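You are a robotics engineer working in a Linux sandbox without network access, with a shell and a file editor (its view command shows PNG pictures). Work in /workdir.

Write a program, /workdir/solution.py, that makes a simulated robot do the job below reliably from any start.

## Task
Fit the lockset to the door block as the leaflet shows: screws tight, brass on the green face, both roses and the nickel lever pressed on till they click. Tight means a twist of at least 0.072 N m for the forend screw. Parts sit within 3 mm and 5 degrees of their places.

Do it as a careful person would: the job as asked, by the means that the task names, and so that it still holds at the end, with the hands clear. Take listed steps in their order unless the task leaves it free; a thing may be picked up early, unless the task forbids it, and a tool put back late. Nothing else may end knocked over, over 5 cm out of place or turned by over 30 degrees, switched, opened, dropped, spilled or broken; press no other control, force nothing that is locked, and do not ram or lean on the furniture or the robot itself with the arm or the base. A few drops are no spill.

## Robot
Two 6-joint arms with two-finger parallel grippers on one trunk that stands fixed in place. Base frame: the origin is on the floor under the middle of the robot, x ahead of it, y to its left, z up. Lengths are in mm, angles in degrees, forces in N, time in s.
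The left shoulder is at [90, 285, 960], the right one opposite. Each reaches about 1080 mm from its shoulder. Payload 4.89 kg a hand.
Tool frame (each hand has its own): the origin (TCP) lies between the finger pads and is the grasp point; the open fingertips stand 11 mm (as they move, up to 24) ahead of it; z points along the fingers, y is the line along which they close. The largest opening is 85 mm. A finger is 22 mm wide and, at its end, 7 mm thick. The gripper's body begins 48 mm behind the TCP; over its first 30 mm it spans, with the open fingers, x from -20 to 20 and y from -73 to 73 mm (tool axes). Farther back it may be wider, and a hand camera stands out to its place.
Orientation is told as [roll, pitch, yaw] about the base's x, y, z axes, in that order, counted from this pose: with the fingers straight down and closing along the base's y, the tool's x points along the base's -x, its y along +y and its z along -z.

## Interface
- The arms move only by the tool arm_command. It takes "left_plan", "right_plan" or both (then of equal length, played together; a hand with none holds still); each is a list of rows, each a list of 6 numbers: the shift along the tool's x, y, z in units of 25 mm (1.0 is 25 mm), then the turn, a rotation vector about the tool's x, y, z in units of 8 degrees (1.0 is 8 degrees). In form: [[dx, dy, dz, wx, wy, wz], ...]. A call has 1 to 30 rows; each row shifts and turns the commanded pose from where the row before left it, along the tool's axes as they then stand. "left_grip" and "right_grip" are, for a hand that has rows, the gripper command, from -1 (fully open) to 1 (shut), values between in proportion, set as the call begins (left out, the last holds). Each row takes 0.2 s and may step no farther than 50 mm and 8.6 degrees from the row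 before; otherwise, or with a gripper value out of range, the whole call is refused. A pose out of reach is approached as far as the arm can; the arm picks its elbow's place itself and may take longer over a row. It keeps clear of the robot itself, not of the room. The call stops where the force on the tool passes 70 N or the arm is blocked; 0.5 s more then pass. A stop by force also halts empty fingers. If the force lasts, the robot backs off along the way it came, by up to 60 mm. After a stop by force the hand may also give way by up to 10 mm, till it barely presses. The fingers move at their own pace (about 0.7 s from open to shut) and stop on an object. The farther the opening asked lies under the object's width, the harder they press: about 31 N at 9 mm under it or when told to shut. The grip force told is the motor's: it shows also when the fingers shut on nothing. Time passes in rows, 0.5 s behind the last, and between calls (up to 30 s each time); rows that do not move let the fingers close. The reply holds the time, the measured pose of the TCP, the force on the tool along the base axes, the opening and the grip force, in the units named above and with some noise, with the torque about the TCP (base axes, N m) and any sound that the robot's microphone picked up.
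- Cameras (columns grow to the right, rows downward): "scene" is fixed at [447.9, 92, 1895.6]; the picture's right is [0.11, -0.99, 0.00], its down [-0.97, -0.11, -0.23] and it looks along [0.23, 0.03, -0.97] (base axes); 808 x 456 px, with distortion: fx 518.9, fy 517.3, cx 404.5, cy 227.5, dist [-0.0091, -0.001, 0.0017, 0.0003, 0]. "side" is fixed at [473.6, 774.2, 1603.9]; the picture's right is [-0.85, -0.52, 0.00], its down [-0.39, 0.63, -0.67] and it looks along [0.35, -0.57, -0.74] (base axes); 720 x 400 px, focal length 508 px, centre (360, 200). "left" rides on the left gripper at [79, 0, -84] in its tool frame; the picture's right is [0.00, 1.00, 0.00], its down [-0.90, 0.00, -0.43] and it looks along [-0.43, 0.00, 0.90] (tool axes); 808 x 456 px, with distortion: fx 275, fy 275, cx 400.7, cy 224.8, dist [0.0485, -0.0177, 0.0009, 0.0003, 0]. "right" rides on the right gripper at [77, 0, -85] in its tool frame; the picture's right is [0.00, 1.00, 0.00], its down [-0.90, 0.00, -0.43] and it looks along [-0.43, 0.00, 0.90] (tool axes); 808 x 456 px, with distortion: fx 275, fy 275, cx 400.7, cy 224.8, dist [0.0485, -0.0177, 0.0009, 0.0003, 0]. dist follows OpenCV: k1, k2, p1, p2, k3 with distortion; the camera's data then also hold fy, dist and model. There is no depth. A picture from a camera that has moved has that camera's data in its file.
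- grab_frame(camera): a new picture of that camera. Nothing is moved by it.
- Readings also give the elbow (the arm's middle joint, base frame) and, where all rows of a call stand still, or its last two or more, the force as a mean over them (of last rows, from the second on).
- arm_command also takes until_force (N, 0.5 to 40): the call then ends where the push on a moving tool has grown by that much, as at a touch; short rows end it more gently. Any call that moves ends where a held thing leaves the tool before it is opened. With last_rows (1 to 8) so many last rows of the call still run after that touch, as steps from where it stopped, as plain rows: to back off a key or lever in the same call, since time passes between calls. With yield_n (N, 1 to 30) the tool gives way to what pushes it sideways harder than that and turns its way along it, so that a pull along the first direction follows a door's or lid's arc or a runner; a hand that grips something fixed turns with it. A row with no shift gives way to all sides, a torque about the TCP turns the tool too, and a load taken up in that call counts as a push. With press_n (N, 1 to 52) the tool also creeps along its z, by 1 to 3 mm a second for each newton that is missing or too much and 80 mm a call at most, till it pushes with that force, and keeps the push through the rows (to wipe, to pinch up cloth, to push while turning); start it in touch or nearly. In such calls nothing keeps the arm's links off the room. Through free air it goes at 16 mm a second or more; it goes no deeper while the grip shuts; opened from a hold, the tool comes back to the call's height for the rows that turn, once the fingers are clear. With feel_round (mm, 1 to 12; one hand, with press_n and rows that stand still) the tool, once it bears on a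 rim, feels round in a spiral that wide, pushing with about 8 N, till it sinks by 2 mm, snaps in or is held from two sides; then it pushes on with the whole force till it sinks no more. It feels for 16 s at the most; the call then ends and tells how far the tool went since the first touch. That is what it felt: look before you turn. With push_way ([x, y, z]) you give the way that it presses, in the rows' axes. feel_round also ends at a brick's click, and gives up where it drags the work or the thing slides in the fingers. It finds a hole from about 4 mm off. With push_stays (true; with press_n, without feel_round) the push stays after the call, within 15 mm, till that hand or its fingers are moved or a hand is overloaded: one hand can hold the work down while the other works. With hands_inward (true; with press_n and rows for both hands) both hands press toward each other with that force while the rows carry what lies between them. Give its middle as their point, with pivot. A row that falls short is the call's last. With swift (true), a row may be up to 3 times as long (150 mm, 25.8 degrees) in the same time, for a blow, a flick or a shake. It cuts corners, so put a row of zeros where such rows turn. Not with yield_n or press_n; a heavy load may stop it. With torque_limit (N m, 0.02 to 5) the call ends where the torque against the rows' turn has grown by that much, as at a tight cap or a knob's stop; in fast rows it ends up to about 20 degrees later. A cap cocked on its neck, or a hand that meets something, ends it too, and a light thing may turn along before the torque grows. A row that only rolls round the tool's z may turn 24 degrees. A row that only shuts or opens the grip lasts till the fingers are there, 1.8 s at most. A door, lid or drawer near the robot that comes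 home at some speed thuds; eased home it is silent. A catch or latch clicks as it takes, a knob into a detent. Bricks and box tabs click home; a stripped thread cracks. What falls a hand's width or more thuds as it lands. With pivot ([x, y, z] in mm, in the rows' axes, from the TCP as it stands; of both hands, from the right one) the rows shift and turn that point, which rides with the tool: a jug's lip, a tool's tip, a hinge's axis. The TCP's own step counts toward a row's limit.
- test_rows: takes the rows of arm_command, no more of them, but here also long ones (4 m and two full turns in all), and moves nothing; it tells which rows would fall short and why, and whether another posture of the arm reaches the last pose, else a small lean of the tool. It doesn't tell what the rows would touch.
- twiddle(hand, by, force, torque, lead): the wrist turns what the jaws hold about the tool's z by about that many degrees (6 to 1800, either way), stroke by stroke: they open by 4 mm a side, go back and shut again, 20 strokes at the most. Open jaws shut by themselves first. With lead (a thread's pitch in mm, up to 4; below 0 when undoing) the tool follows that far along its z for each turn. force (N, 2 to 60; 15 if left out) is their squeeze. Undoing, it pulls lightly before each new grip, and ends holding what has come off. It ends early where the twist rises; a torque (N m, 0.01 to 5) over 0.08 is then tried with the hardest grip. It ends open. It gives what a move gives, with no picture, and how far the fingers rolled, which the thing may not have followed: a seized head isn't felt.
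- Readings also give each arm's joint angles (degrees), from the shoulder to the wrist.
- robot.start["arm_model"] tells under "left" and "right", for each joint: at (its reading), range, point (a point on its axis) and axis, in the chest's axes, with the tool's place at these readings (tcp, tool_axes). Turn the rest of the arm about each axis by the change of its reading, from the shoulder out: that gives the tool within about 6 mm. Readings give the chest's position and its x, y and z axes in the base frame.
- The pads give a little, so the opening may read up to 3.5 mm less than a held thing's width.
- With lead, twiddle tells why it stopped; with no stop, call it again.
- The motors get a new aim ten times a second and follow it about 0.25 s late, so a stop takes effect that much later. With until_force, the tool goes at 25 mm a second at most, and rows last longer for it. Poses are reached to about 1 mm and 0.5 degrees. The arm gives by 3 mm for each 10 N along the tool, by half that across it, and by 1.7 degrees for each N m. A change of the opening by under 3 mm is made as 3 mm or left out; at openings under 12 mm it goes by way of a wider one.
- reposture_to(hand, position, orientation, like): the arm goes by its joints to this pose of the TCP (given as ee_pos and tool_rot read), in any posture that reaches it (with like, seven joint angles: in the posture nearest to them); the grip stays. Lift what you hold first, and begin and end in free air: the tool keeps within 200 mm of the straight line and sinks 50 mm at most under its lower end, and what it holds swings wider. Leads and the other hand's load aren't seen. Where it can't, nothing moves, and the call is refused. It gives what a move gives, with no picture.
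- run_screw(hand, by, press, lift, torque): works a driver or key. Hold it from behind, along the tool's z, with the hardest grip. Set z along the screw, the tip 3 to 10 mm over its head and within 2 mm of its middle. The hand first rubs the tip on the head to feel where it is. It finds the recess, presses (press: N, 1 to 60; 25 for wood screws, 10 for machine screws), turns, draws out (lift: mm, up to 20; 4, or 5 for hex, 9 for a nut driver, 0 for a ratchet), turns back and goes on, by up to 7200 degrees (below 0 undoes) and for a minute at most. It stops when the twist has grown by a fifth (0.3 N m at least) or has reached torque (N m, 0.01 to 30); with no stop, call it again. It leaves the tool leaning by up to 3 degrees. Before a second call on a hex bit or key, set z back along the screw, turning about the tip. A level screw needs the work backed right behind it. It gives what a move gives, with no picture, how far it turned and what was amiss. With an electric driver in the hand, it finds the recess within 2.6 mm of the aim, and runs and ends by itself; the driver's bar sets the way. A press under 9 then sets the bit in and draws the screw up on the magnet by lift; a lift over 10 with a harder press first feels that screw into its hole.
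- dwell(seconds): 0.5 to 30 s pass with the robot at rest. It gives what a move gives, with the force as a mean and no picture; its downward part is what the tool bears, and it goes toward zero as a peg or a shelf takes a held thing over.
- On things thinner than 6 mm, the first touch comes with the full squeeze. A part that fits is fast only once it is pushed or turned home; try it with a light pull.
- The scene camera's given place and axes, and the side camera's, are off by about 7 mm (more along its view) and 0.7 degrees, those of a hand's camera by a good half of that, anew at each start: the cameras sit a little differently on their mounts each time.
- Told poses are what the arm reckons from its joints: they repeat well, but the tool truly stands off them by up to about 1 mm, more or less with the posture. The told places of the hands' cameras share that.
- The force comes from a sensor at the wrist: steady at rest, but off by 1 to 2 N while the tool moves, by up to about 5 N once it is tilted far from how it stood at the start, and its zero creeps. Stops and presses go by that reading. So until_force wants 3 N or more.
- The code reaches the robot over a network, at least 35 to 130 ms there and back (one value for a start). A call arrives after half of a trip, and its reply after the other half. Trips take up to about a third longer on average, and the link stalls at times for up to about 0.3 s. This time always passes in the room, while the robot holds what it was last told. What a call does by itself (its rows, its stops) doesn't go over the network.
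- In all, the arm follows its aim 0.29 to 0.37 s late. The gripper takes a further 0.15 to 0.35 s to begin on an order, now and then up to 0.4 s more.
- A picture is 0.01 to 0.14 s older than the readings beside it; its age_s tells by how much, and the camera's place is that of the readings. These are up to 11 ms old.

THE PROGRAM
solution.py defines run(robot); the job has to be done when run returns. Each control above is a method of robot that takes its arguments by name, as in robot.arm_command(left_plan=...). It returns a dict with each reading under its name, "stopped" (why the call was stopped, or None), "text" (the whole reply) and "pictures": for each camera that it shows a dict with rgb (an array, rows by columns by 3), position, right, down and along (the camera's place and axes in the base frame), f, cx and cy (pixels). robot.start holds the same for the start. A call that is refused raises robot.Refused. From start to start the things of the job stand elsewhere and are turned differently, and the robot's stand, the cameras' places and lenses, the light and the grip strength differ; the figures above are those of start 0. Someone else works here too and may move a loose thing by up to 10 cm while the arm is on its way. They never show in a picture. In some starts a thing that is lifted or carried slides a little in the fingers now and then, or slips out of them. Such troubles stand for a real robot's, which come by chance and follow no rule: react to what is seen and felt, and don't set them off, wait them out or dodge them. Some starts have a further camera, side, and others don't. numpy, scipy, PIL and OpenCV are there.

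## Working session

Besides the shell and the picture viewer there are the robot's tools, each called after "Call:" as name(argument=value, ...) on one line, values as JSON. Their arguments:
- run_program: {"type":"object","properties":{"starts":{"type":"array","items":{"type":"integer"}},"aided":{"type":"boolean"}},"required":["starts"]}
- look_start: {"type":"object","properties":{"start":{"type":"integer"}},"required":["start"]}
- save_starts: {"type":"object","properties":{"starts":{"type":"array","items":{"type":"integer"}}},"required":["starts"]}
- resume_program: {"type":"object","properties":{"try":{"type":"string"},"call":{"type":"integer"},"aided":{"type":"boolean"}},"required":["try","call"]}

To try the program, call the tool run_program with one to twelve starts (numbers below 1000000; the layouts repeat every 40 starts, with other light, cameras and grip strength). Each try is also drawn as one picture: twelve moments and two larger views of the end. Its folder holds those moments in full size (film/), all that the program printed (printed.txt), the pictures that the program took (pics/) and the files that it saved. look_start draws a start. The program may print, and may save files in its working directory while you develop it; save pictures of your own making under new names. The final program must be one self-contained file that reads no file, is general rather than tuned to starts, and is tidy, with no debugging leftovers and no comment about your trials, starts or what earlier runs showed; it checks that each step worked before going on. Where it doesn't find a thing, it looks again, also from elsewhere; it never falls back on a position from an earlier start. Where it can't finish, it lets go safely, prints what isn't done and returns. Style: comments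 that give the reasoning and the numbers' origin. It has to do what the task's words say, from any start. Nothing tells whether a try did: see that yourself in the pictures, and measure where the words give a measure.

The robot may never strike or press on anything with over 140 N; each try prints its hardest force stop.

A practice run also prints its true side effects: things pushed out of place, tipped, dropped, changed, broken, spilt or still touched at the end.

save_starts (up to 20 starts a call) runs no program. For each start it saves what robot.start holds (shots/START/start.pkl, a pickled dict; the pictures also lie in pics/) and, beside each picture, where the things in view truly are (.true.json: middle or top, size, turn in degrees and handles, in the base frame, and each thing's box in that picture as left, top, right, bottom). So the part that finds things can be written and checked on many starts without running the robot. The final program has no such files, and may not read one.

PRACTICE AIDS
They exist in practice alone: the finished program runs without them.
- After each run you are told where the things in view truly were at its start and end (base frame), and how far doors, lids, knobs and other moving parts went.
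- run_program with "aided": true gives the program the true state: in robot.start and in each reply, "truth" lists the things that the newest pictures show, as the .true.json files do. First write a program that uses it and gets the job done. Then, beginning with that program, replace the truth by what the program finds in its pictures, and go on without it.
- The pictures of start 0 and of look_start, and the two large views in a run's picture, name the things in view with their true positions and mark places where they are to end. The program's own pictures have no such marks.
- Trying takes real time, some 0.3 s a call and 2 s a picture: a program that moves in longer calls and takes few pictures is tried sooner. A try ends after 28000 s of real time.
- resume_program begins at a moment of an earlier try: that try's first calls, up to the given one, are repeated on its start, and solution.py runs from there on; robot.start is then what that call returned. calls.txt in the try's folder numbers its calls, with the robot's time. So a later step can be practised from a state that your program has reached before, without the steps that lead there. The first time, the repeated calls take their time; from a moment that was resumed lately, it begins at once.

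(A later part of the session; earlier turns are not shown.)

```bash
cd /workdir/src; cat p5_plan.py
```

```text
# ---------------------------------------------------------------------------
# Choosing hands and grasps.  A pose's "ease" is the smaller of the degrees left
# to a joint's end and a like figure for the gap to the nearest obstacle.
# ---------------------------------------------------------------------------

EASY = 22.0       # more ease than this is no better
NO_WAY = -99.0
BACK = 40.0       # how far behind a grasp the straight approach begins
LIFT = 45.0       # how far a part is lifted straight up: the lock stands 32 mm deep in its block
AHEAD = 10.0      # how far before its stroke a part is brought to the door
OVER_TABLE = box((-130, 300), (-560, 560), (-DOOR_HEIGHT, 170))   # in the door's axes
PARKED = {hand: frame((430, side * 520, 1090), -Z, -X) for hand, side in zip(HANDS, (1, -1))}


def poses_at(places, turns):
    poses = np.tile(np.eye(4), (len(places), 1, 1))
    poses[:, :3, :3], poses[:, :3, 3] = turns.as_matrix(), places
    return poses


def yawed(degrees):
    return Rotation.from_rotvec(np.outer(degrees, Z), degrees=True)


def gaps(shape, poses, solids):
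    """How far a shape keeps from these solids at each of these poses."""
    balls = shape.balls[::1 + len(shape.balls) // 60]
    return (Solids(solids).distance(carry(poses, balls[:, :3])) - balls[:, 3]).min(-1)


class Cell(Arms):
    """The arms among the things on the table."""

    def __init__(self, robot):
        super().__init__(robot)
        self.parts, self.furniture = make_parts(), make_furniture()
        self.door = None
        self.backing = None       # the hand that is pressing on something, and must stay
        self.unknown = 275.0      # how high the things stand that have not been found yet
        self.rng = np.random.default_rng(1)

    def call(self, control, **arguments):
        """Any call may show that a hand has lost what it held: its fingers have then closed further."""
        reply = super().call(control, **arguments)
        for hand in HANDS:
            part = self.held(hand)
            if part and self.opening(hand) < (part.grasp.width - 4 if "left the tool" in str(reply["stopped"]) else 1.5):
                part.lose(self.where(part))
                raise Trouble(f"the {part.name} has slipped out of the {hand} hand")
        return reply

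    def held(self, hand):
        return next((part for part in self.parts + self.furniture if part.hand == hand), None)

    def busy(self, hand):
        return hand == self.backing or self.held(hand) is not None

    def where(self, part):
        return self.tool(part.hand) @ inv(part.grasp.pose) if part.hand else part.pose

    def things(self, but=None):
        """The solids of the door and of all that is known to be on the table or in a hand."""
        solids = [] if but is DOOR else DOOR.at(self.door @ shift(0, 0, -1))  # the forend lies sunk in it
        for part in self.parts + self.furniture:
            if part is not but and self.where(part) is not None and not (but is DOOR and part.fitted):
                solids += part.shape.at(self.where(part))
        return solids

    def solids(self, but=None):
        """Everything that stands still.  What is not fast to the door counts 1.5 mm larger all round."""
        solids = list(FIXED)
        if self.unknown:
            solids.append(box((450, 1600), (-1200, 1200), (TABLE, TABLE + self.unknown)))
        if self.door is not None:
            solids += DOOR.at(self.door) + [s.at(self.door) for s in WALL]
        for part in self.parts + self.furniture:
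            if part is not but and part.pose is not None:
                more = 0 if part.fitted else 1.5
                solids += [Solid(s.pose, s.size + 2 * more, s.corner + more) for s in part.shape.at(part.pose)]
        return solids

    def riding(self, hand, opening=None):
        """The balls of a hand and of what it holds, in the tool's axes."""
        balls, part = hand_balls(self.opening(hand) if opening is None else opening), self.held(hand)
        if part:
            own = part.shape.balls
            balls = np.r_[balls, np.c_[carry(inv(part.grasp.pose), own[:, :3]), own[:, 3]]]
        return balls

    def bulk(self, hand, tool=None):
        """The balls of a whole arm, in the base frame: as it stands, or with its tool at this pose."""
        centres, radii = arm_balls(hand, self.joints(hand) if tool is None else joints_for(hand, tool), self.riding(hand))
        return np.c_[centres[0], radii]

    def move(self, hand, tool, opening=None):
        """Take a hand to a pose by a free way; the other one makes room if it can and must."""
        goal, other = joints_for(hand, tool), OTHER[hand]
        if leeway(goal) < -2:
            raise NoWay(f"a pose is out of the {hand} arm's reach")
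        balls = self.riding(hand)
        if opening is not None:
            balls = np.r_[balls, hand_balls(opening)[:FINGER_BALLS + 12]]
        while True:
            space = Space(hand, balls, self.solids(), self.bulk(other))
            # A part is carried low, and well inside the table's edge, wherever there is such a way.
            limits = [OVER_TABLE.at(self.door), None] if self.held(hand) else [None]
            paths = (space.route(self.joints(hand), goal, over) for over in limits if space.clearance(goal)[0] > -4)
            path = next((path for path in paths if path is not None), None)
            if path is not None:
                break
            if self.busy(other) or self.parked(other) or tool is PARKED[hand]:
                raise NoWay(f"there is no free way for the {hand} hand")
            self.move(other, PARKED[other])
        stopped = self.follow(hand, path, opening)
        if stopped:
            raise Trouble(f"the {hand} hand was stopped on its way: {stopped}")

    def parked(self, hand):
        return apart(self.tool(hand), PARKED[hand])[0] < 30

    def park(self, hand):
        """Take a hand out of the way, if it is free to go."""
        if not self.parked(hand) and not self.busy(hand):
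            self.move(hand, PARKED[hand])

    def ease(self, hand, ways, opening, solids, other=None):
        """The ease of each of many ways; a way is a row of tool poses that are passed in turn."""
        joints = joints_for(hand, ways)
        ease = np.minimum(leeway(joints).min(1), EASY)
        ease[np.nan_to_num(np.abs(np.diff(joints, axis=1))).max((1, 2), initial=0) > 40] = NO_WAY
        space = Space(hand, hand_balls(opening), solids, other) if ease.max() > 0 else None
        for k in range(ways.shape[1]):
            left = np.flatnonzero(ease > 0)
            if len(left):
                gap = space.clearance(joints[left, k], grasping=True)
                ease[left] = np.minimum(ease[left], 6 + 2 * gap)
        return np.where(ease > 0, ease, NO_WAY)

    def pick_ease(self, hand, grasp, poses, solids):
        """The ease of taking a part in this grasp from each of these poses."""
        tools = poses @ grasp.pose
        ways = np.stack([tools @ shift(0, 0, -BACK), tools @ shift(0, 0, -BACK / 2), tools, shift(0, 0, LIFT) @ tools], 1)
        return self.ease(hand, ways, grasp.opening, solids)

    def homes(self, part):
        """The poses at which a part is equally at home; a screw may go in turned any way, as a rose may."""
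        return self.door @ part.home @ (ROSE if part.shape is SCREW else part.shape).twins

    def fit_ease(self, hand, part, grasp, solids):
        """The ease of putting a held part home, for each of its twin poses there."""
        homes = self.homes(part)
        tools = [homes @ shift(0, 0, out) @ grasp.pose for out in np.linspace(part.stroke + AHEAD, part.short + 3, 3)]
        ways = np.stack(tools + [tools[-1] @ shift(0, 0, -BACK)], 1)
        return self.ease(hand, ways, grasp.opening, solids)

    def meeting(self, part, hands, grasps, solids):
        """The best pose at which a part may pass from a giver to a taker, with its ease.

        It is sought low over the table and well inside its edge, in case the part should fall.
        """
        places = np.random.default_rng(1).uniform((-150, -450, -120), (150, 450, 170), (4000, 3))
        poses = self.door @ poses_at(places, Rotation.random(len(places), random_state=1)) @ shift(-part.shape.middle)
        risk = 0.03 * (places[:, 2] + 120) + 0.06 * np.maximum(-70 - places[:, 0], 0)
        ways = [np.stack([poses @ g.pose, poses @ g.pose @ shift(0, 0, -BACK)], 1) for g in grasps]
        ease = np.minimum(np.min([leeway(joints_for(hand, way)).min(1) for hand, way in zip(hands, ways)], 0), EASY)
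        best = [k for k in np.argsort(risk - ease)[:100] if ease[k] > 0]
        if not best:
            return NO_WAY, None
        ease = np.min([self.ease(hand, way[best], g.opening, solids) for hand, way, g in zip(hands, ways, grasps)], 0)
        ease[gaps(part.shape, poses[best], solids) < 30] = NO_WAY
        for k, its_ease in sorted(zip(best, ease), key=lambda pair: risk[pair[0]] - pair[1])[:8]:
            bulks = [arm_balls(hand, joints_for(hand, way[k]), hand_balls(g.opening)) for hand, way, g in zip(hands, ways, grasps)]
            links = len(LINK_RADII)
            between = min((cdist(a[0][0, :links], b[0][back]) - a[1][:links, None] - b[1]).min()
                          for a, b in (bulks, bulks[::-1]) for back in (0, 1))
            if its_ease > 0 and between > 8:
                return its_ease - risk[k] / 2, poses[k]
        return NO_WAY, None

    @staticmethod
    @functools.cache
    def agree(a, b):
        """Whether two hands can hold a part in these grasps at once, and come and go."""
        for me, it in ((a, b), (b, a)):
            still, moving = hand_balls(it.width), hand_balls(me.opening)
            for back in (0, BACK / 2, BACK):
                between = cdist(carry(me.pose @ shift(0, 0, -back), moving[:, :3]), carry(it.pose, still[:, :3]))
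                if (between - moving[:, 3:] - still[:, 3]).min() < 3:
                    return False
        return True

    def picks(self, part, pose, solids):
        """For each hand and grasp that can take a part lying at pose: the ease, and the best twin of that pose."""
        picks, poses = {}, pose @ part.shape.twins
        for hand, grasp in itertools.product(HANDS, part.grasps):
            ease = self.pick_ease(hand, grasp, poses, solids)
            if ease.max() > 0:
                picks[hand, grasp] = ease.max(), poses[ease.argmax()]
        return picks

    def chain(self, part, pose=None):
        """The best row of (hand, grasp, pose) steps that ends in a grasp fit to put the part home.

        The first step takes it from where it lies, or would lie at pose, or else tells how
        it is held; each further one is a handover.  Returns the chain's worth, and the chain.
        """
        solids, grasps = self.solids(but=part), list(part.grasps)
        if part.hand and pose is None:
            first = {(part.hand, part.grasp): (EASY, self.where(part))}
            grasps.append(part.grasp)
        else:
            first = self.picks(part, part.pose if pose is None else pose, solids)
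        last = {(hand, grasp): self.fit_ease(hand, part, grasp, solids).max()
                for hand in part.fitters for grasp in grasps if grasp.fits}
        last = {step: ease for step, ease in last.items() if ease > 0}

        # Each handover is a chance to drop the part, and costs about half of all the ease there is.
        chains = [((a,), min(first[a][0], last[a])) for a in first if a in last]
        if max([ease for _, ease in chains], default=0) < EASY / 2 and part.shape is not SCREW:
            for a, c in itertools.product(first, last):
                ease = min(first[a][0], last[c])
                if c[1] is part.grasp:
                    continue
                if a[0] != c[0]:
                    chains += [((a, c), ease)] * self.agree(a[1], c[1])
                else:
                    chains += [((a, (OTHER[a[0]], b), c), ease) for b in part.grasps
                               if self.agree(a[1], b) and self.agree(b, c[1])]

        def worth(steps, ease):
            return ease - 10 * (len(steps) - 1) - sum(grasp.cost for _, grasp in steps)

        best, met = (-math.inf, None), {}
        for steps, ease in sorted(chains, key=lambda chain: -worth(*chain)):
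            if worth(steps, ease) <= best[0] + 2 or (len(met) > 25 and best[1]) or len(met) > 150:
                break
            poses = [first[steps[0]][1]]
            for a, b in zip(steps, steps[1:]):
                if ease > 0 and (a, b) not in met:
                    met[a, b] = self.meeting(part, (a[0], b[0]), (a[1], b[1]), solids)
                if ease > 0:
                    ease = min(ease, met[a, b][0])
                    poses.append(met[a, b][1])
            if ease > 0 and worth(steps, ease) > best[0]:
                best = worth(steps, ease), [(*step, pose) for step, pose in zip(steps, poses)]
        return best

    def places(self, part):
        """Free poses on the table at which a held part can be laid down, the easiest first."""
        count, solids = 1500, self.solids(but=part)
        spots = self.rng.uniform((-130, -420, -DOOR_HEIGHT), (150, 420, -DOOR_HEIGHT), (count, 3))
        poses = (self.door @ poses_at(spots, yawed(self.rng.uniform(0, 360, count))) @ self.rng.choice(part.rests, count)
                 @ self.rng.choice(part.shape.twins, count))
        room = gaps(part.shape, poses, self.things(but=part))
        poses, room = poses[room > 30], room[room > 30]
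        # It may hang askew, so that the fingers meet the table first; it is then let go a little above it.
        ease = self.pick_ease(part.hand, part.grasp, shift(0, 0, 6) @ poses, solids)
        return [poses[k] for k in np.argsort(-ease - np.minimum(room, 100) / 10) if ease[k] > 0]

    def presses(self, part, hand):
        """The easiest way for a hand to press a fitted part toward the door with its fingertips.

        Returns the ease, the tool's pose as it touches, and the fingers' opening.
        """
        if part.shape is ROSE:
            height, opening, rolls = ROSE_HEIGHT, 22, np.arange(0, 360, 15)   # on both sides of the hole
        elif part.shape is LOCK:
            height, opening, rolls = 0, 0, (0, 180)                           # between the bolts
        else:
            height, opening = 27 if part.shape is CYLINDER else 55.4, 0       # on the knob, or across the handle
            rolls = 0, 20, 40, 140, 160, 180, 200, 220, 320, 340
        grasps = [pinch((0, 0, height), turn(Z, roll)[:3, 1], -Z, tilt, 0, opening)
                  for roll in rolls for tilt in (-70, -58, -45, -30, -15, 0, 15, 30, 45, 58, 70)]
        touches = self.door @ part.home @ np.array([grasp.pose for grasp in grasps])
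        ways = np.stack([shift(part.pose[:3, 2] * out) @ touches for out in (2, 20, 38)], 1)
        other = self.bulk(OTHER[hand]) if self.busy(OTHER[hand]) else None
        ease = self.ease(hand, ways, opening, self.solids(but=part), other)
        best = (ease - [2 * grasp.cost for grasp in grasps]).argmax()
        return ease[best], touches[best], opening

    def shove(self, part, goals, cost):
        """The best way to slide a thing over the table to one of these poses: hand, tool pose and goal."""
        solids, things = self.solids(but=part), self.things(but=part)
        # It need not keep farther from the others than it is now.
        least = min(gaps(part.shape, part.pose[None], things)[0] - 1.5, 6)
        free = [k for k in np.argsort(cost)[:600] if gaps(part.shape, line(part.pose, goals[k], 5), things).min() > least]
        free = free[:15] + free[15::1 + len(free) // 50]
        best = -math.inf, None
        for hand, grasp, twin in itertools.product(HANDS, part.grasps, part.shape.twins) if free else ():
            ease = self.pick_ease(hand, grasp, (part.pose @ twin)[None], solids)[0]
            if ease > 0:
                ease = np.minimum(ease, self.pick_ease(hand, grasp, goals[free] @ twin, solids))
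                worth = np.where(ease > 0, np.minimum(ease, 14) - grasp.cost - cost[free], -np.inf)
                if worth.max() > best[0]:
                    best = worth.max(), (hand, grasp, twin, goals[free[worth.argmax()]])
        if best[1] is None:
            raise NoWay(f"the {part.name} cannot be slid")
        return best[1]

    def sweep(self, part):
        """The solids that a part passes through on its way home."""
        return [s for out in np.arange(0, part.stroke + AHEAD + 8, 8) for s in part.shape.at(self.door @ part.home @ shift(0, 0, out))]

    def near(self, pose, most, count):
        """Many poses on the table round this one, and how far off each is: a degree counts as a millimetre."""
        steps = yawed(self.rng.uniform(0, 360, count)).apply(np.outer(self.rng.uniform(0, most, count), X))
        yaws = self.rng.uniform(-20, 20, count) * self.rng.uniform(0, 1, count)
        return shift(pose[:3, 3]) @ poses_at(steps, yawed(yaws)) @ shift(-pose[:3, 3]) @ pose, np.linalg.norm(steps, axis=1) + np.abs(yaws)
```

```bash
cd /workdir/src; cat p6_eyes.py
```

```text
# ---------------------------------------------------------------------------
# Looking about.
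# ---------------------------------------------------------------------------

def camera_turns():
    """Many ways to hold a camera that looks level or downward along its z."""
    turns = np.tile(np.eye(4), (4000, 1, 1))
    turns[:, :3, :3] = Rotation.random(len(turns), random_state=2).as_matrix()
    return turns[turns[:, 2, 2] < 0.1]


# The share of a shape's lines that lie on edges: from which a find is taken as it is, from
# which it is taken after a close look, and from which a thing known to be there is measured.
SURE, LIKELY, FAINTLY = 0.72, 0.5, 0.35
CAMERA_TURNS = camera_turns()
# The spots where a loose part may lie within the arms' reach, in the door's axes.
TABLE_SPOTS = np.array([(x, y, 5 - DOOR_HEIGHT) for x in range(-185, 260, 30) for y in range(-555, 560, 30)], float)


class Eyes(Cell):
    """The arms as bearers of cameras."""

    def __init__(self, robot):
        super().__init__(robot)
        self.pictures = []
        self.mounts = {hand: np.eye(4) for hand in HANDS}   # from each camera's told place to its true one
        self.glare = dict.fromkeys(HANDS, 0.0)
        self.lenses = {}                                     # each camera's told place in its tool's axes
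        for hand in HANDS:
            shot = robot.start["pictures"].get(hand) or self.call("grab_frame", camera=hand)["pictures"][hand]
            self.lenses[hand] = inv(self.tool(hand)) @ frame(shot["position"], shot["along"], shot["right"])

    def arm(self, hand):
        return arm_solids(hand, self.joints(hand), self.tool(hand), self.opening(hand))

    def snap(self, hand):
        shot = self.call("grab_frame", camera=hand)["pictures"][hand]
        picture = Picture(hand, shot, self.arm("left") + self.arm("right"))
        picture.pose = picture.told @ self.mounts[hand]
        self.glare[hand] += (picture.glare - self.glare[hand]) / 3
        self.pictures = self.pictures[-29:] + [picture]
        return picture

    def look(self, hands, points, distance, way=-Z, unlike=(), across=(), but=None):
        """Take a picture of these points with one of these hands.

        It is taken from about this far, as nearly along way and at right angles to the ways
        in across as can be, and from another side than the pictures in unlike.  but is the
        part that the points lie on.
        """
        views = []
        for hand in hands:
            other, opening = OTHER[hand], self.opening(hand) if self.held(hand) else 85
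            farther = np.repeat([1, 1.3, 1.7], len(CAMERA_TURNS))
            aims = np.tile(CAMERA_TURNS, (3, 1, 1))
            aims[:, :3, 3] = points.mean(0) - aims[:, :3, 2] * distance * farther[:, None]
            cameras = aims @ turn(X, -11)   # the fingers stand in the picture's lower part
            tools = cameras @ inv(self.lenses[hand])
            joints = joints_for(hand, tools)
            worth = (aims[:, :3, 2] @ way - sum((aims[:, :3, 2] @ v) ** 2 for v in across) - 0.5 * np.log(farther)
                     - 0.5 * self.glare[hand] - np.nan_to_num(np.abs(joints - self.joints(hand)) @ JOINT_COST) / 2500)
            for picture in unlike:
                alike = aims[:, :3, 2] @ unit(points.mean(0) - picture.pose[:3, 3])
                worth -= 0.4 * np.exp(8 * (alike - 1)) + 0.06 * cameras[:, :3, 0] @ picture.pose[:3, 0] / len(unlike)
            order = [k for k in np.argsort(-worth) if leeway(joints[k]) > 8][:400]
            if not order:
                continue
            busy = self.busy(other)
            space = Space(hand, self.riding(hand, opening), self.solids(), self.bulk(other) if busy else None)
            others = self.things(but) + (self.arm(other) if busy else [])
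            for k in np.array(order)[space.clearance(joints[order]) > 15][:60]:
                local = carry(inv(cameras[k]), points)
                seen = (np.abs(local[:, :2]) < local[:, 2:] * (1.3, 0.75)).all(1) & ~hidden(
                    points, cameras[k][:3, 3], others + [s.at(tools[k]) for s in hand_solids(opening)])
                views.append((worth[k] + 1.5 * seen.mean(), hand, tools[k], opening))
        for _, hand, tool, opening in sorted(views, key=lambda view: -view[0])[:4]:
            try:
                self.park(OTHER[hand])
                self.move(hand, tool, None if self.held(hand) else opening)
                return self.snap(hand)
            except NoWay:
                continue
        raise NoWay("no camera can be brought to a place with a view")

    def explore(self, pictures, tried):
        """Look at the spot of the table that these pictures show worst, and that is not among tried."""
        spots, others = carry(self.door, TABLE_SPOTS), self.things()
        shown = np.where(Solids(others).distance(spots) < 12, np.inf, np.abs(TABLE_SPOTS[:, 1]) / 2000)
        for picture in pictures:
            eye = picture.pose[:3, 3]
            seen = picture.project(spots)[1] & ~hidden(spots, eye, others + picture.robot_solids)
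            shown += seen * sharpness(eye[2] - TABLE, ((spots - eye) ** 2).sum(1)) * (1 - 0.8 * picture.glare)
        for spot in tried:
            shown += 0.7 * (np.linalg.norm(spots - spot, axis=1) < 120)
        tried.append(spots[shown.argmin()])
        near = (np.linalg.norm(spots - tried[-1], axis=1) < 130) & (shown < shown.min() + 0.4)
        pictures.append(self.look(HANDS, spots[near], 400))

    def find_door(self):
        """Look down on the table from high up, and from further places until the door is seen."""
        for count, (hand, y) in enumerate((("left", 200), ("right", -80), ("left", 480), ("right", -350),
                                           ("left", -50), ("right", 200))):
            self.move(hand, frame((620, y, 1140), -Z, -X) @ turn(Y, -12), 85)
            self.snap(hand)
            if count:
                overhead = Overhead(self.pictures, shift(420, -600, TABLE), (800, 1400), [])
                fits = [fit(DOOR, pose @ turn(Z, half), [picture], (8, 8, 5, 0.7, 0.7, 3))
                        for pose in overhead.search(DOOR, shift(0, 0, DOOR_HEIGHT), 3) for half in (0, 180)
                        for picture in best_views(DOOR, pose, self.pictures, [], 2)]
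                best = max(fits, key=lambda seen: seen.share * min(seen.count, 300))
                if best.share > 0.7 and best.count > 250:
                    return frame((*best.pose[:2, 3], TABLE + DOOR_HEIGHT), Z, best.pose[:3, 0])
        raise Trouble("the door block is not to be seen")

    def survey(self):
        """Find the door, calibrate the cameras on it, and take pictures of all the table."""
        self.door = self.find_door()
        points = carry(self.door, [(x, y, z) for x in (-125, 0, 125) for y in (-25, 25) for z in (2, -110)])
        for hand in HANDS:
            taken = []
            for distance in (300, 380, 300, 380):
                taken.append(self.look([hand], points, distance, unlike=taken))
        for _ in range(2):
            self.door, self.mounts = calibrate(self.pictures, self.door)
        pictures, tried = list(self.pictures), []
        for _ in range(6):
            self.explore(pictures, tried)
        self.take_stock(pictures, tried)
        self.unknown = 0

    def take_stock(self, pictures, tried):
        """Find all things whose places are not known, taking more pictures while one is missing.

        The large ones come first, so that their edges are not taken for those of small ones.
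        """
        for part in self.furniture + sorted(self.parts, key=lambda part: -part.shape.radius):
            for more in (0, 2, 3, 3):
                if self.where(part) is None:
                    for _ in range(more):
                        self.explore(pictures, tried)
                    self.seek(part, pictures)
            if part.shape is TOOL_BLOCK and all(tall.pose is not None for tall in self.furniture[:2]):
                self.unknown = min(self.unknown, 110)   # the lock in its block is the tallest of the rest

    def seek(self, part, pictures):
        """Seek a thing in these pictures; what is doubtful there gets a closer look."""
        lock, block = self.parts[0], self.furniture[2]
        patch, yaws = (self.door @ TABLE_CORNER, TABLE_SIZE), (0, 360)
        if part.shape is LEAFLET:
            patch, yaws = (self.door @ LEAFLET_PATCH[0], LEAFLET_PATCH[1]), (-35, 35)
        if part in (lock, block) and self.where(lock) is None:
            for seen in candidates(LOADED_BLOCK, block.rests, pictures, self.things(but=block), patch)[:1]:
                if seen.share > SURE:
                    block.pose, lock.pose = seen.pose, seen.pose @ LOCK_IN_BLOCK
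                    return
        others = self.things()
        for seen in candidates(part.shape, part.rests, pictures, others, patch, part.brass, yaws)[:3]:
            if seen.share < SURE and part in self.parts:
                close = []
                for _ in range(2):
                    close.append(self.look_at(part, seen.pose, close))
                pictures += close
                seen = fit_lying(part.shape, seen.pose, close, others)
            if seen.share > LIKELY:
                part.pose = seen.pose
                return

    def look_at(self, part, pose, unlike=(), **options):
        points = carry(pose, part.shape.balls[::1 + len(part.shape.balls) // 20, :3])
        return self.look([hand for hand in HANDS if not self.busy(hand)], points, 160 + 1.2 * part.shape.radius,
                         unlike=unlike, but=part, **options)

    def refit(self, part, pictures):
        """Fit a lying thing anew.  If it is not plainly where it was, someone may have moved it by up to 10 cm."""
        others = self.things(but=part)
        seen = fit_lying(part.shape, part.pose, pictures, others, 3.0)
        if seen.share < SURE:
            reach = 110 + part.shape.radius
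            patch = shift(*carry(part.pose, part.shape.middle)[:2] - reach, TABLE), (2 * reach, 2 * reach)
            for elsewhere in candidates(part.shape, part.rests, pictures, others, patch, part.brass)[:1]:
                if elsewhere.share > max(seen.share + 0.12, LIKELY):
                    return elsewhere
        return seen

    def review(self, pictures, but=None):
        """Note it if these pictures show a loose thing plainly elsewhere than it was thought to be."""
        for part in self.furniture[1:] + self.parts:
            if part is not but and part.pose is not None and not part.fitted:
                middle = carry(part.pose, part.shape.middle)
                if any(p.project(middle[None])[1][0] and np.linalg.norm(p.pose[:3, 3] - middle) < 400 for p in pictures):
                    seen = self.refit(part, pictures)
                    if seen.share > SURE and np.linalg.norm(carry(seen.pose, part.shape.middle) - middle) > 8:
                        part.pose = seen.pose

    def find(self, part):
        """Seek a missing thing: in its hole, if it was lost there, then round that place, then all over the table."""
        pictures = []
        if part.lost_at is not None:
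            if part in self.parts and np.linalg.norm(
                    carry(inv(self.door @ part.home), part.lost_at)[:2] - part.shape.middle[:2]) < 15:
                if self.inspect(part) is not None:
                    return
            points = np.c_[part.lost_at[:2] + 90 * np.r_[CORNERS, [[0, 0]]], np.full(5, TABLE + 5)]
            for _ in range(2):
                pictures.append(self.look(HANDS, points, 330, unlike=pictures))
            self.review(pictures)
        self.take_stock(pictures, [])
        if part.pose is None:
            raise Trouble(f"the {part.name} is nowhere to be seen")

    def register(self, picture, part):
        """Put a picture right by what it shows of the door round a part's place.  Returns the correction.

        That takes out what the arm misjudges of its own pose, and what is left of the camera's error.
        """
        fitted = [other for other in self.parts if other.fitted and other is not part]
        pieces = [(DOOR, np.eye(4))] + [(other.shape, inv(self.door) @ other.pose) for other in fitted]
        solids, marks = [], []
        for shape, pose in pieces:
            cover = Solids(shape.at(pose))
            marks = [m for m in marks if cover.distance(m.pose[None, :3, 3])[0] > 0.3] + [m.at(pose) for m in shape.marks]
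            solids += shape.at(pose)
        others = self.things(but=DOOR) + (part.shape.at(part.pose) if part.fitted else [])
        seen = fit(Shape(solids, marks), self.door, [picture], (1.5, 1.5, 1.5, 0.3, 0.3, 0.3), others, self.door @ part.home)
        correction = self.door @ inv(seen.pose) if seen.share > LIKELY and seen.count > 60 else np.eye(4)
        picture.pose = correction @ picture.pose
        picture.robot_solids = [s.at(correction) for s in picture.robot_solids]
        return correction

    def gauge(self, part, pictures, correction=np.eye(4)):
        """Measure how a part really lies in its hand, whose pose is off by correction.  Returns whether it was seen.

        The flat pads let it slide between them and turn about their closing line, but little else.
        """
        tool, others = correction @ self.tool(part.hand), self.things(but=part)
        pose, pads = tool @ inv(part.grasp.pose), tool @ shift(0, 0, fingertip(part.grasp.width) - 6)
        seen = fit(part.shape, pose, pictures, (1.5, 0.7, 1.5, 1, 2.5, 1), others, pads)
        if seen.share < SURE - 0.1:
            farther = fit(part.shape, pose, pictures, (5, 1, 5, 3, 12, 3), others, pads)
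            seen = farther if farther.share > seen.share + 0.1 else seen
        if seen.share > FAINTLY:
            step = step_of(inv(pose) @ seen.pose)
            step[5] *= part.shape not in (ROSE, SCREW)   # how a round part is turned cannot be seen
            part.grasp = part.grasp.but(inv(pose @ pose_of(step)) @ tool)
        return seen.share > FAINTLY

    def inspect(self, part):
        """How far a part in the door is from home, seen from two sides; None if it is not there."""
        home = self.door @ part.home
        pose = part.pose if part.fitted else home
        pictures = []
        for _ in range(2):
            pictures.append(self.look_at(part, pose, pictures, way=-0.5 * unit(Z + home[:3, 2]), across=[0.75 * home[:3, 2]]))
            self.register(pictures[-1], part)
        others = self.things(but=part)
        outs = [carry(inv(home), pose[:3, 3])[2]] if part.fitted else np.arange(0, part.stroke - 4, 10)
        seen = max((fit(part.shape, home @ shift(0, 0, out), pictures, (0.6, 0.6, 4, 0.7, 0.7, 0.7), others) for out in outs),
                   key=lambda seen: seen.share)
        if seen.share < (FAINTLY if part.fitted else SURE):
            return None
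        out = carry(inv(home), seen.pose[:3, 3])[2]
        part.pose, part.fitted = home @ shift(0, 0, out), True
        return out
```

```bash
cd /workdir/src; cat p7_job.py
```

```text
# ---------------------------------------------------------------------------
# The job.
# ---------------------------------------------------------------------------

# Where a part catches on a rim, the aim is tried again this far off, in case of a steady error.
NUDGES = [(0, 0), (0, 0), (0.7, 0), (-0.7, 0), (0, 0.7), (0, -0.7)]
SNAP_FORCE = 36.0    # the roses snap at about 20 N and the nickel lever at 27 N
HELD_FORCE = 24.0    # what a part can be pushed with before it slides between the pads
SCREW_TORQUE = 0.1   # the 0.072 N m asked for, plus three times the noise of the wrist's sensor
WRING_FORCE = 50.0   # the fingertips then slip on a screw's head at about 0.13 N m
SCREW_LEAD = 0.7     # an M4 thread
SCREW_CLEAR = 22.0   # from a seated head, the fingertips are then clear of the bolts


class Fitter(Eyes):
    """The steps of the job.  Each raises Trouble if it did not work, and leaves things so that it can be tried again."""

    block_was = None   # where the slotted block stood before it was slid aside

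    def close_on(self, hand, part, grasp):
        """From just behind a grasp, go in and shut the fingers; come back if that goes amiss."""
        start, tool = self.tool(hand), self.where(part) @ grasp.pose
        self.straight(hand, tool @ shift(0, 0, 10 - BACK))
        if part.shape is SCREW:
            # The pads must reach within a millimetre of the table, so they feel for it.
            self.settle(hand, tool @ shift(0, 0, -8), until_force=6)
            if self.straight(hand, shift(0, 0, -3) @ tool, 2, until_force=4):
                self.straight(hand, shift(0, 0, 0.5) @ self.tool(hand))
        else:
            self.straight(hand, tool, 5, until_force=7, still=2)
        if apart(self.tool(hand), tool)[0] < 3.5:
            least = 1.5 if part.shape is SCREW and not grasp.fits else grasp.width - 3.5
            if least < self.grip(hand, 0) < grasp.width + 2.5:
                return
            self.grip(hand, grasp.opening)
        self.straight(hand, start)
        raise Trouble(f"the {hand} hand got no proper hold of the {part.name}")

    def let_go(self, hand, grasp):
        self.grip(hand, grasp.opening)
        self.straight(hand, self.tool(hand) @ shift(0, 0, -BACK))

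    def take(self, part, hand, grasp, pose):
        """Take hold of a lying thing.  Returns False if the last look shows it moved, so that a new plan is needed."""
        self.park(OTHER[hand])
        self.move(hand, pose @ grasp.pose @ shift(0, 0, -BACK), grasp.opening)
        part.pose, pictures = pose, [self.snap(hand)]
        self.review(pictures, but=part)
        seen = self.refit(part, pictures)
        if seen.share < FAINTLY:
            part.lose(pose)
            return False
        part.pose = seen.pose
        distance, angle = apart(pose @ grasp.pose, seen.pose @ grasp.pose)
        if distance > 5 or angle > 8:
            return False
        try:
            self.close_on(hand, part, grasp)
        except Trouble:
            part.lose(pose)
            raise
        part.pose, part.hand, part.grasp = None, hand, grasp
        return True

    def put(self, part, pose):
        """Lower a held thing to the table at this pose, and let go of it."""
        hand, grasp = part.hand, part.grasp
        self.straight(hand, shift(0, 0, -3) @ pose @ grasp.pose, 4, until_force=4)
        part.pose, part.hand = shift(*(self.where(part) - pose)[:2, 3], 0) @ pose, None
        self.let_go(hand, grasp)

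    def lay_down(self, part, regrasp=True):
        """Lay a held part on a free spot; for a regrasp, on one from which it can be taken well."""
        poses = self.places(part)[:12]
        if regrasp:
            poses.sort(key=lambda pose: -self.chain(part, pose)[0])
        self.park(OTHER[part.hand])
        for pose in poses:
            try:
                self.move(part.hand, shift(0, 0, LIFT / 2) @ pose @ part.grasp.pose)
            except NoWay:
                continue
            return self.put(part, pose)
        raise Trouble(f"there is no place to lay the {part.name} down")

    def hand_over(self, part, taker, grasp, pose):
        giver = part.hand
        self.move(giver, pose @ part.grasp.pose)
        self.gauge(part, [self.snap(giver)])
        if self.agree(part.grasp, grasp):
            self.move(taker, self.where(part) @ grasp.pose @ shift(0, 0, -BACK), grasp.opening)
            self.gauge(part, [self.snap(giver), self.snap(taker)])
            self.close_on(taker, part, grasp)
            given, part.hand, part.grasp = part.grasp, taker, grasp
            self.let_go(giver, given)

    def fetch(self, part):
        """Get a part into a hand, so held that it can be put home."""
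        for _ in range(12):
            if self.where(part) is None:
                self.find(part)
            if part.fitted:
                return
            chain = self.chain(part)[1]
            if not part.hand:
                if self.take(part, *(chain[0] if chain else self.any_pick(part))):
                    self.straight(part.hand, shift(0, 0, LIFT) @ self.tool(part.hand), 12)
            elif not chain:
                self.lay_down(part)
            elif len(chain) > 1:
                self.hand_over(part, *chain[1])
            else:
                return
        raise Trouble(f"the {part.name} could not be taken in a way that lets it be fitted")

    def any_pick(self, part):
        """The best way to take a part at all, to lay it down where there is more room."""
        picks = self.picks(part, part.pose, self.solids(but=part))
        if not picks:
            part.lose(part.pose)
            raise Trouble(f"no hand can get at the {part.name}")
        hand, grasp = max(picks, key=lambda pick: min(picks[pick][0], 14) - pick[1].cost)
        return hand, grasp, picks[hand, grasp][1]

    def present(self, part):
        """Bring a held part before its hole.  Returns the twin of its home that the arm gets to best."""
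        ease = self.fit_ease(part.hand, part, part.grasp, self.solids(but=part))
        if ease.max() <= 0:
            raise NoWay(f"the {part.name} is not so held that it can be put home")
        homes = self.homes(part)
        home = homes[np.argmax(ease - [apart(home, self.where(part))[1] / 20 for home in homes])]
        self.move(part.hand, home @ shift(0, 0, part.stroke + AHEAD) @ part.grasp.pose)
        return home

    def aim(self, part):
        """Measure a held part against the door, seen from both hands.  Returns its home as its own arm reckons it."""
        hand, balls = part.hand, part.shape.balls
        lead = balls[balls[:, 2] - balls[:, 3] < (balls[:, 2] - balls[:, 3]).min() + 3, :3]
        points = np.r_[lead[::1 + len(lead) // 12], balls[::1 + len(balls) // 6, :3]]
        home = self.present(part)
        for _ in range(3):
            # One camera cannot tell how far away a thing is, so the other hand's looks from the side.
            thought = self.where(part)
            sight = unit(carry(thought, points).mean(0) - (self.tool(hand) @ self.lenses[hand])[:3, 3])
            try:
                pictures = [self.look([OTHER[hand]], carry(thought, points), 150, -0.3 * Z,
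                                      across=[1.2 * sight, 0.9 * home[:3, 2]], but=part)]
            except NoWay:
                pictures = []
            pictures.append(self.snap(hand))
            correction = [self.register(picture, part) for picture in pictures][-1]
            if not self.gauge(part, pictures, correction):
                raise Trouble(f"the {part.name} cannot be made out in the hand")
            distance, angle = apart(thought, self.where(part))
            self.park(OTHER[hand])
            home = self.present(part)
            if distance < 4 and angle < 4:
                break
        return inv(correction) @ home

    def push(self, part, home, force):
        """Push a held part along its way home, with this force at most.  Returns how far from home it stays."""
        # The arm gives by 0.3 mm a newton.  A screw only has to stand in its hole: it sinks on by itself.
        end = part.short if part.shape is SCREW else -1 - 0.3 * force
        way = carry(inv(home), self.where(part)[:3, 3])[2] - end
        self.straight(part.hand, shift(-way * home[:3, 2]) @ self.tool(part.hand), 4, until_force=force)
        return carry(inv(home), self.where(part)[:3, 3])[2]

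    def insert(self, part):
        """Put a held part into its hole, and let go of it there."""
        hand, snaps, screw = part.hand, self.snaps, part.shape is SCREW
        enough = part.short + (5 if screw else 2)
        for nudge in NUDGES:
            self.stop_backing()
            home = self.aim(part) @ shift(*nudge, 0)
            self.back(part)
            tip = inv(part.grasp.pose) @ shift(0, 0, -24) if screw else None
            self.settle(hand, home @ shift(0, 0, part.stroke) @ part.grasp.pose, tip, until_force=6)
            out = self.push(part, home, 4 if screw else 8)
            # A screw would only tip over between the pads; the others can feel their way in.
            for _ in range(0 if screw else 3):
                if out > enough:
                    self.press(hand, -home[:3, 2], 12, 4, feel_round=3)
                    before, out = out, self.push(part, home, 8)
                    if out > before - 1.5:
                        break
            if out < enough:
                break
            self.straight(hand, shift(home[:3, 2] * (part.stroke + AHEAD - out)) @ self.tool(hand), 10)
        else:
            raise Trouble(f"the {part.name} does not go in")
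        if not screw:
            self.push(part, home, HELD_FORCE if part.short else 14)
            part.fast |= self.snaps > snaps
        part.pose, part.hand, part.fitted = self.door @ part.home @ shift(0, 0, 0 if part.fast else part.short), None, True
        self.let_go(hand, part.grasp)

    def press_on(self, part, hand, force, **options):
        """Press a fitted part toward the door with the fingertips."""
        ease, touch, opening = self.presses(part, hand)
        if ease <= 0:
            raise NoWay(f"the {hand} hand cannot get at the {part.name} to press it")
        home = self.door @ part.home
        out = home[:3, 2]
        self.move(hand, shift(part.pose[:3, 3] - home[:3, 3] + 18 * out) @ touch, opening)
        self.straight(hand, shift(-4 * out) @ touch, 3, until_force=7)
        self.press(hand, -out, force, **options)

    def draw_back(self, hand, part):
        # A press leaves the commanded pose up to 18 mm deeper than the tool, so the first move falls short.
        away = shift(22 * part.pose[:3, 2]) @ self.tool(hand)
        for _ in range(2):
            self.straight(hand, away)

    def back(self, part):
        """The brass lever sits loose, and must be held against the nickel lever's push."""
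        if part.shape is NICKEL_LEVER and not self.backing:
            hand = OTHER[part.fitters[0]]
            self.press_on(self.parts[6], hand, SNAP_FORCE + 4, push_stays=True)
            self.backing = hand

    def stop_backing(self):
        hand, self.backing = self.backing, None
        if hand:
            self.draw_back(hand, self.parts[6])

    def press_home(self, part):
        """Press a fitted part home, and listen for its snap."""
        self.back(part)
        hand = max(part.fitters, key=lambda hand: self.presses(part, hand)[0])
        self.park(OTHER[hand])
        snaps = self.snaps
        self.press_on(part, hand, SNAP_FORCE if part.short else 15)
        part.fast |= self.snaps > snaps
        self.draw_back(hand, part)

    def over_screw(self, screw):
        """Bring a hand over a screw's hole.  Returns the hand, its pose with the shut fingertips on the seated head, and its lean.

        At the end of its reach, the hand has to lean by a few degrees.
        """
        head = (self.door @ screw.home)[:3, 3]
        for lean in np.arange(0, 8, 0.5):
            ways = []
            for hand in HANDS:
                outward = unit((head - ARM_BASE * (1, -1 if hand == "left" else 1, 1)) * (X + Y))
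                tip = shift(head) @ turn(np.cross(outward, Z), lean) @ frame(0 * Z, -Z, -self.door[:3, 0])
                seat = tip @ shift(0, 0, -fingertip(0))
                ways.append((leeway(joints_for(hand, seat @ shift(0, 0, -SCREW_CLEAR))), hand, seat))
            ease, hand, seat = max(ways, key=lambda way: way[0])
            if ease > 3:
                self.park(OTHER[hand])
                self.move(hand, seat @ shift(0, 0, -SCREW_CLEAR), 30)
                return hand, inv(self.register(self.snap(hand), screw)) @ seat, lean
        raise NoWay(f"the {screw.name} is out of reach")

    def feel_head(self, hand, seat):
        """Set the shut fingertips on a screw's head.  Returns how high it stands over its seat: -4 on the bare forend."""
        self.move(hand, seat @ shift(0, 0, -SCREW_CLEAR), 0)
        self.settle(hand, seat @ shift(0, 0, -12), until_force=5)
        self.straight(hand, seat @ shift(0, 0, 4), 2, until_force=4)
        return -carry(inv(seat), self.tool(hand)[:3, 3])[2]

    def wring(self, hand, seat, degrees, torque):
        """Turn a screw by the friction of the fingertips pressed on its head.  Returns whether the twist rose so high.

        That depends on the arm's push alone, whereas a weak grip slips on the head at 0.06 N m.
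        """
        self.play(hand, [], still=6, press_n=WRING_FORCE, push_stays=True)
        stopped = self.play(hand, line(self.tool(hand), self.tool(hand) @ turn(Z, degrees), 15), still=0,
                            press_n=WRING_FORCE, torque_limit=torque)
        self.straight(hand, self.tool(hand) @ shift(0, 0, -SCREW_CLEAR))
        self.feel_head(hand, seat)
        return "torque" in str(stopped)

    def tighten(self, screw):
        """Run a screw in between the fingers until its head is down, wring it tight, and try its twist."""
        hand, seat, lean = self.over_screw(screw)
        # The pads take the head, 4 mm high, as deep as leaves their corners, 17 mm out, clear of the forend.
        depth = 3.0 - 17 * math.sin(math.radians(lean)) - fingertip(8.8) + fingertip(0)
        out = self.feel_head(hand, seat)
        for count in range(7):
            if out < -2 or screw.fast:
                break
            self.straight(hand, seat @ shift(0, 0, -out - 2), opening=18)
            self.settle(hand, seat @ shift(0, 0, depth - max(out, 0)), until_force=5)
            stiff = self.call("twiddle", hand=hand, by=900, force=15, torque=0.09, lead=SCREW_LEAD)["stopped"]
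            self.straight(hand, self.tool(hand) @ shift(0, 0, -10))
            out = self.feel_head(hand, seat)
            if -2 < out < 1.3 and (stiff or count > 1):
                self.wring(hand, seat, 50, 1.8 * SCREW_TORQUE)
                screw.fast = self.wring(hand, seat, 8, SCREW_TORQUE)
        self.straight(hand, seat @ shift(0, 0, -SCREW_CLEAR))
        screw.pose = self.door @ screw.home @ shift(0, 0, 0 if screw.fast else out)
        if out < -2:
            screw.lose(screw.pose)
        if not screw.fast:
            raise Trouble(f"the {screw.name} " + ("does not get tight" if screw.fitted else "is not in its hole"))

    def fasten(self, part):
        """Get a part that sits in the door home and fast, and see that it is."""
        out, most = 0, 2.3 if part in self.parts[6:] else 1.5   # the levers have 1.5 mm of play between them
        for tries in range(4):
            if out > most or not part.fast:
                self.press_home(part)
            self.stop_backing()
            out = self.inspect(part)
            if out is None:
                part.lose(part.pose)
                raise Trouble(f"the {part.name} has not stayed in the door")
            # What is home and does not snap under three full presses has snapped before.
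            part.fast |= tries > 1 and out < most - 0.5
            if part.fast and out < most:
                return
        raise Trouble(f"the {part.name} does not go home")

    def locate(self, thing):
        if thing.pose is not None:
            seen = self.refit(thing, [self.look_at(thing, thing.pose)])
            thing.pose = seen.pose
            if seen.share < LIKELY:
                thing.lose(seen.pose)
        if thing.pose is None:
            self.find(thing)

    def slide(self, thing, goals, cost):
        """Slide a thing over the table to one of these poses, barely lifted."""
        hand, grasp, twin, goal = self.shove(thing, goals, cost / 5)
        if self.take(thing, hand, grasp, thing.pose @ twin):
            self.straight(hand, shift(0, 0, 1.5) @ self.tool(hand))
            self.straight(hand, shift(0, 0, 1.5) @ goal @ twin @ grasp.pose, 6, until_force=15)
            self.put(thing, shift(0, 0, -1.5) @ self.where(thing))
        self.locate(thing)

    def clear_way(self, part):
        """The brass lever's handle hangs down as it goes in, and the empty block may stand in its way."""
        block, sweep = self.furniture[2], self.sweep(part)
        if part.shape is not BRASS_LEVER or part.hand:
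            return
        self.locate(block)
        for _ in range(5):
            if gaps(block.shape, block.pose[None], sweep)[0] > 3:
                return
            self.block_was = block.pose if self.block_was is None else self.block_was
            goals, cost = self.near(block.pose, 160, 3000)
            free = gaps(block.shape, goals, sweep) > 7
            self.slide(block, goals[free], cost[free])
        raise Trouble(f"the {block.name} stays in the {part.name}'s way")

    def put_back(self):
        """Slide the block back, unless it is well within the 5 cm and 30 degrees allowed."""
        block = self.furniture[2]
        for _ in range(4 * (self.block_was is not None)):
            self.locate(block)
            offs = [apart(block.pose, was) for was in self.block_was @ block.shape.twins]
            twin = np.argmin([angle for _, angle in offs])
            if offs[twin][0] < 40 and offs[twin][1] < 20:
                return
            self.slide(block, *self.near(self.block_was @ block.shape.twins[twin], 36, 600))

    def pair_screws(self):
        """The screws are alike: give each the hole that it is taken to more easily."""
        screws = self.parts[1:3]
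        if all(screw.pose is not None and not screw.fitted for screw in screws):
            worths = []
            for _ in range(2):
                worths.append(sum(max(self.chain(screw)[0], -20) for screw in screws))
                screws[0].pose, screws[1].pose = screws[1].pose, screws[0].pose
            if worths[1] > worths[0]:
                screws[0].pose, screws[1].pose = screws[1].pose, screws[0].pose

    def fit_part(self, part):
        if part is self.parts[1]:
            self.pair_screws()
        if not part.fitted:
            self.clear_way(part)
            self.fetch(part)
        if not part.fitted:
            self.insert(part)
        if part.shape is not SCREW:
            self.fasten(part)
        elif not part.fast:
            self.tighten(part)

    def persist(self, step, *arguments, tries=6):
        """Try a step until it works.  Returns whether it did."""
        for _ in range(tries):
            try:
                self.stop_backing()
                step(*arguments)
                return True
            except Trouble as trouble:
                print(f"Trouble: {trouble}.")
        return False

    def clear_hands(self):
        for hand in HANDS:
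            if self.held(hand):
                self.lay_down(self.held(hand), regrasp=False)
        for hand in HANDS:
            self.park(hand)

    def work(self):
        """Do the job.  Returns the names of the parts that are not done."""
        to_do = list(self.parts)
        if self.persist(self.survey, tries=2):
            # The green face is the left one, so the left hand backs the brass lever.
            self.parts[7].fitters = ("right",)
            while to_do and self.persist(self.fit_part, to_do[0]):
                to_do.pop(0)
            self.persist(self.clear_hands, tries=3)
            self.persist(self.put_back, tries=3)
        self.persist(self.clear_hands, tries=3)
        return [part.name for part in to_do]


def run(robot):
    left = Fitter(robot).work()
    print("Not done: " + ", ".join(left) + "." if left else "The lockset is fitted.")
```

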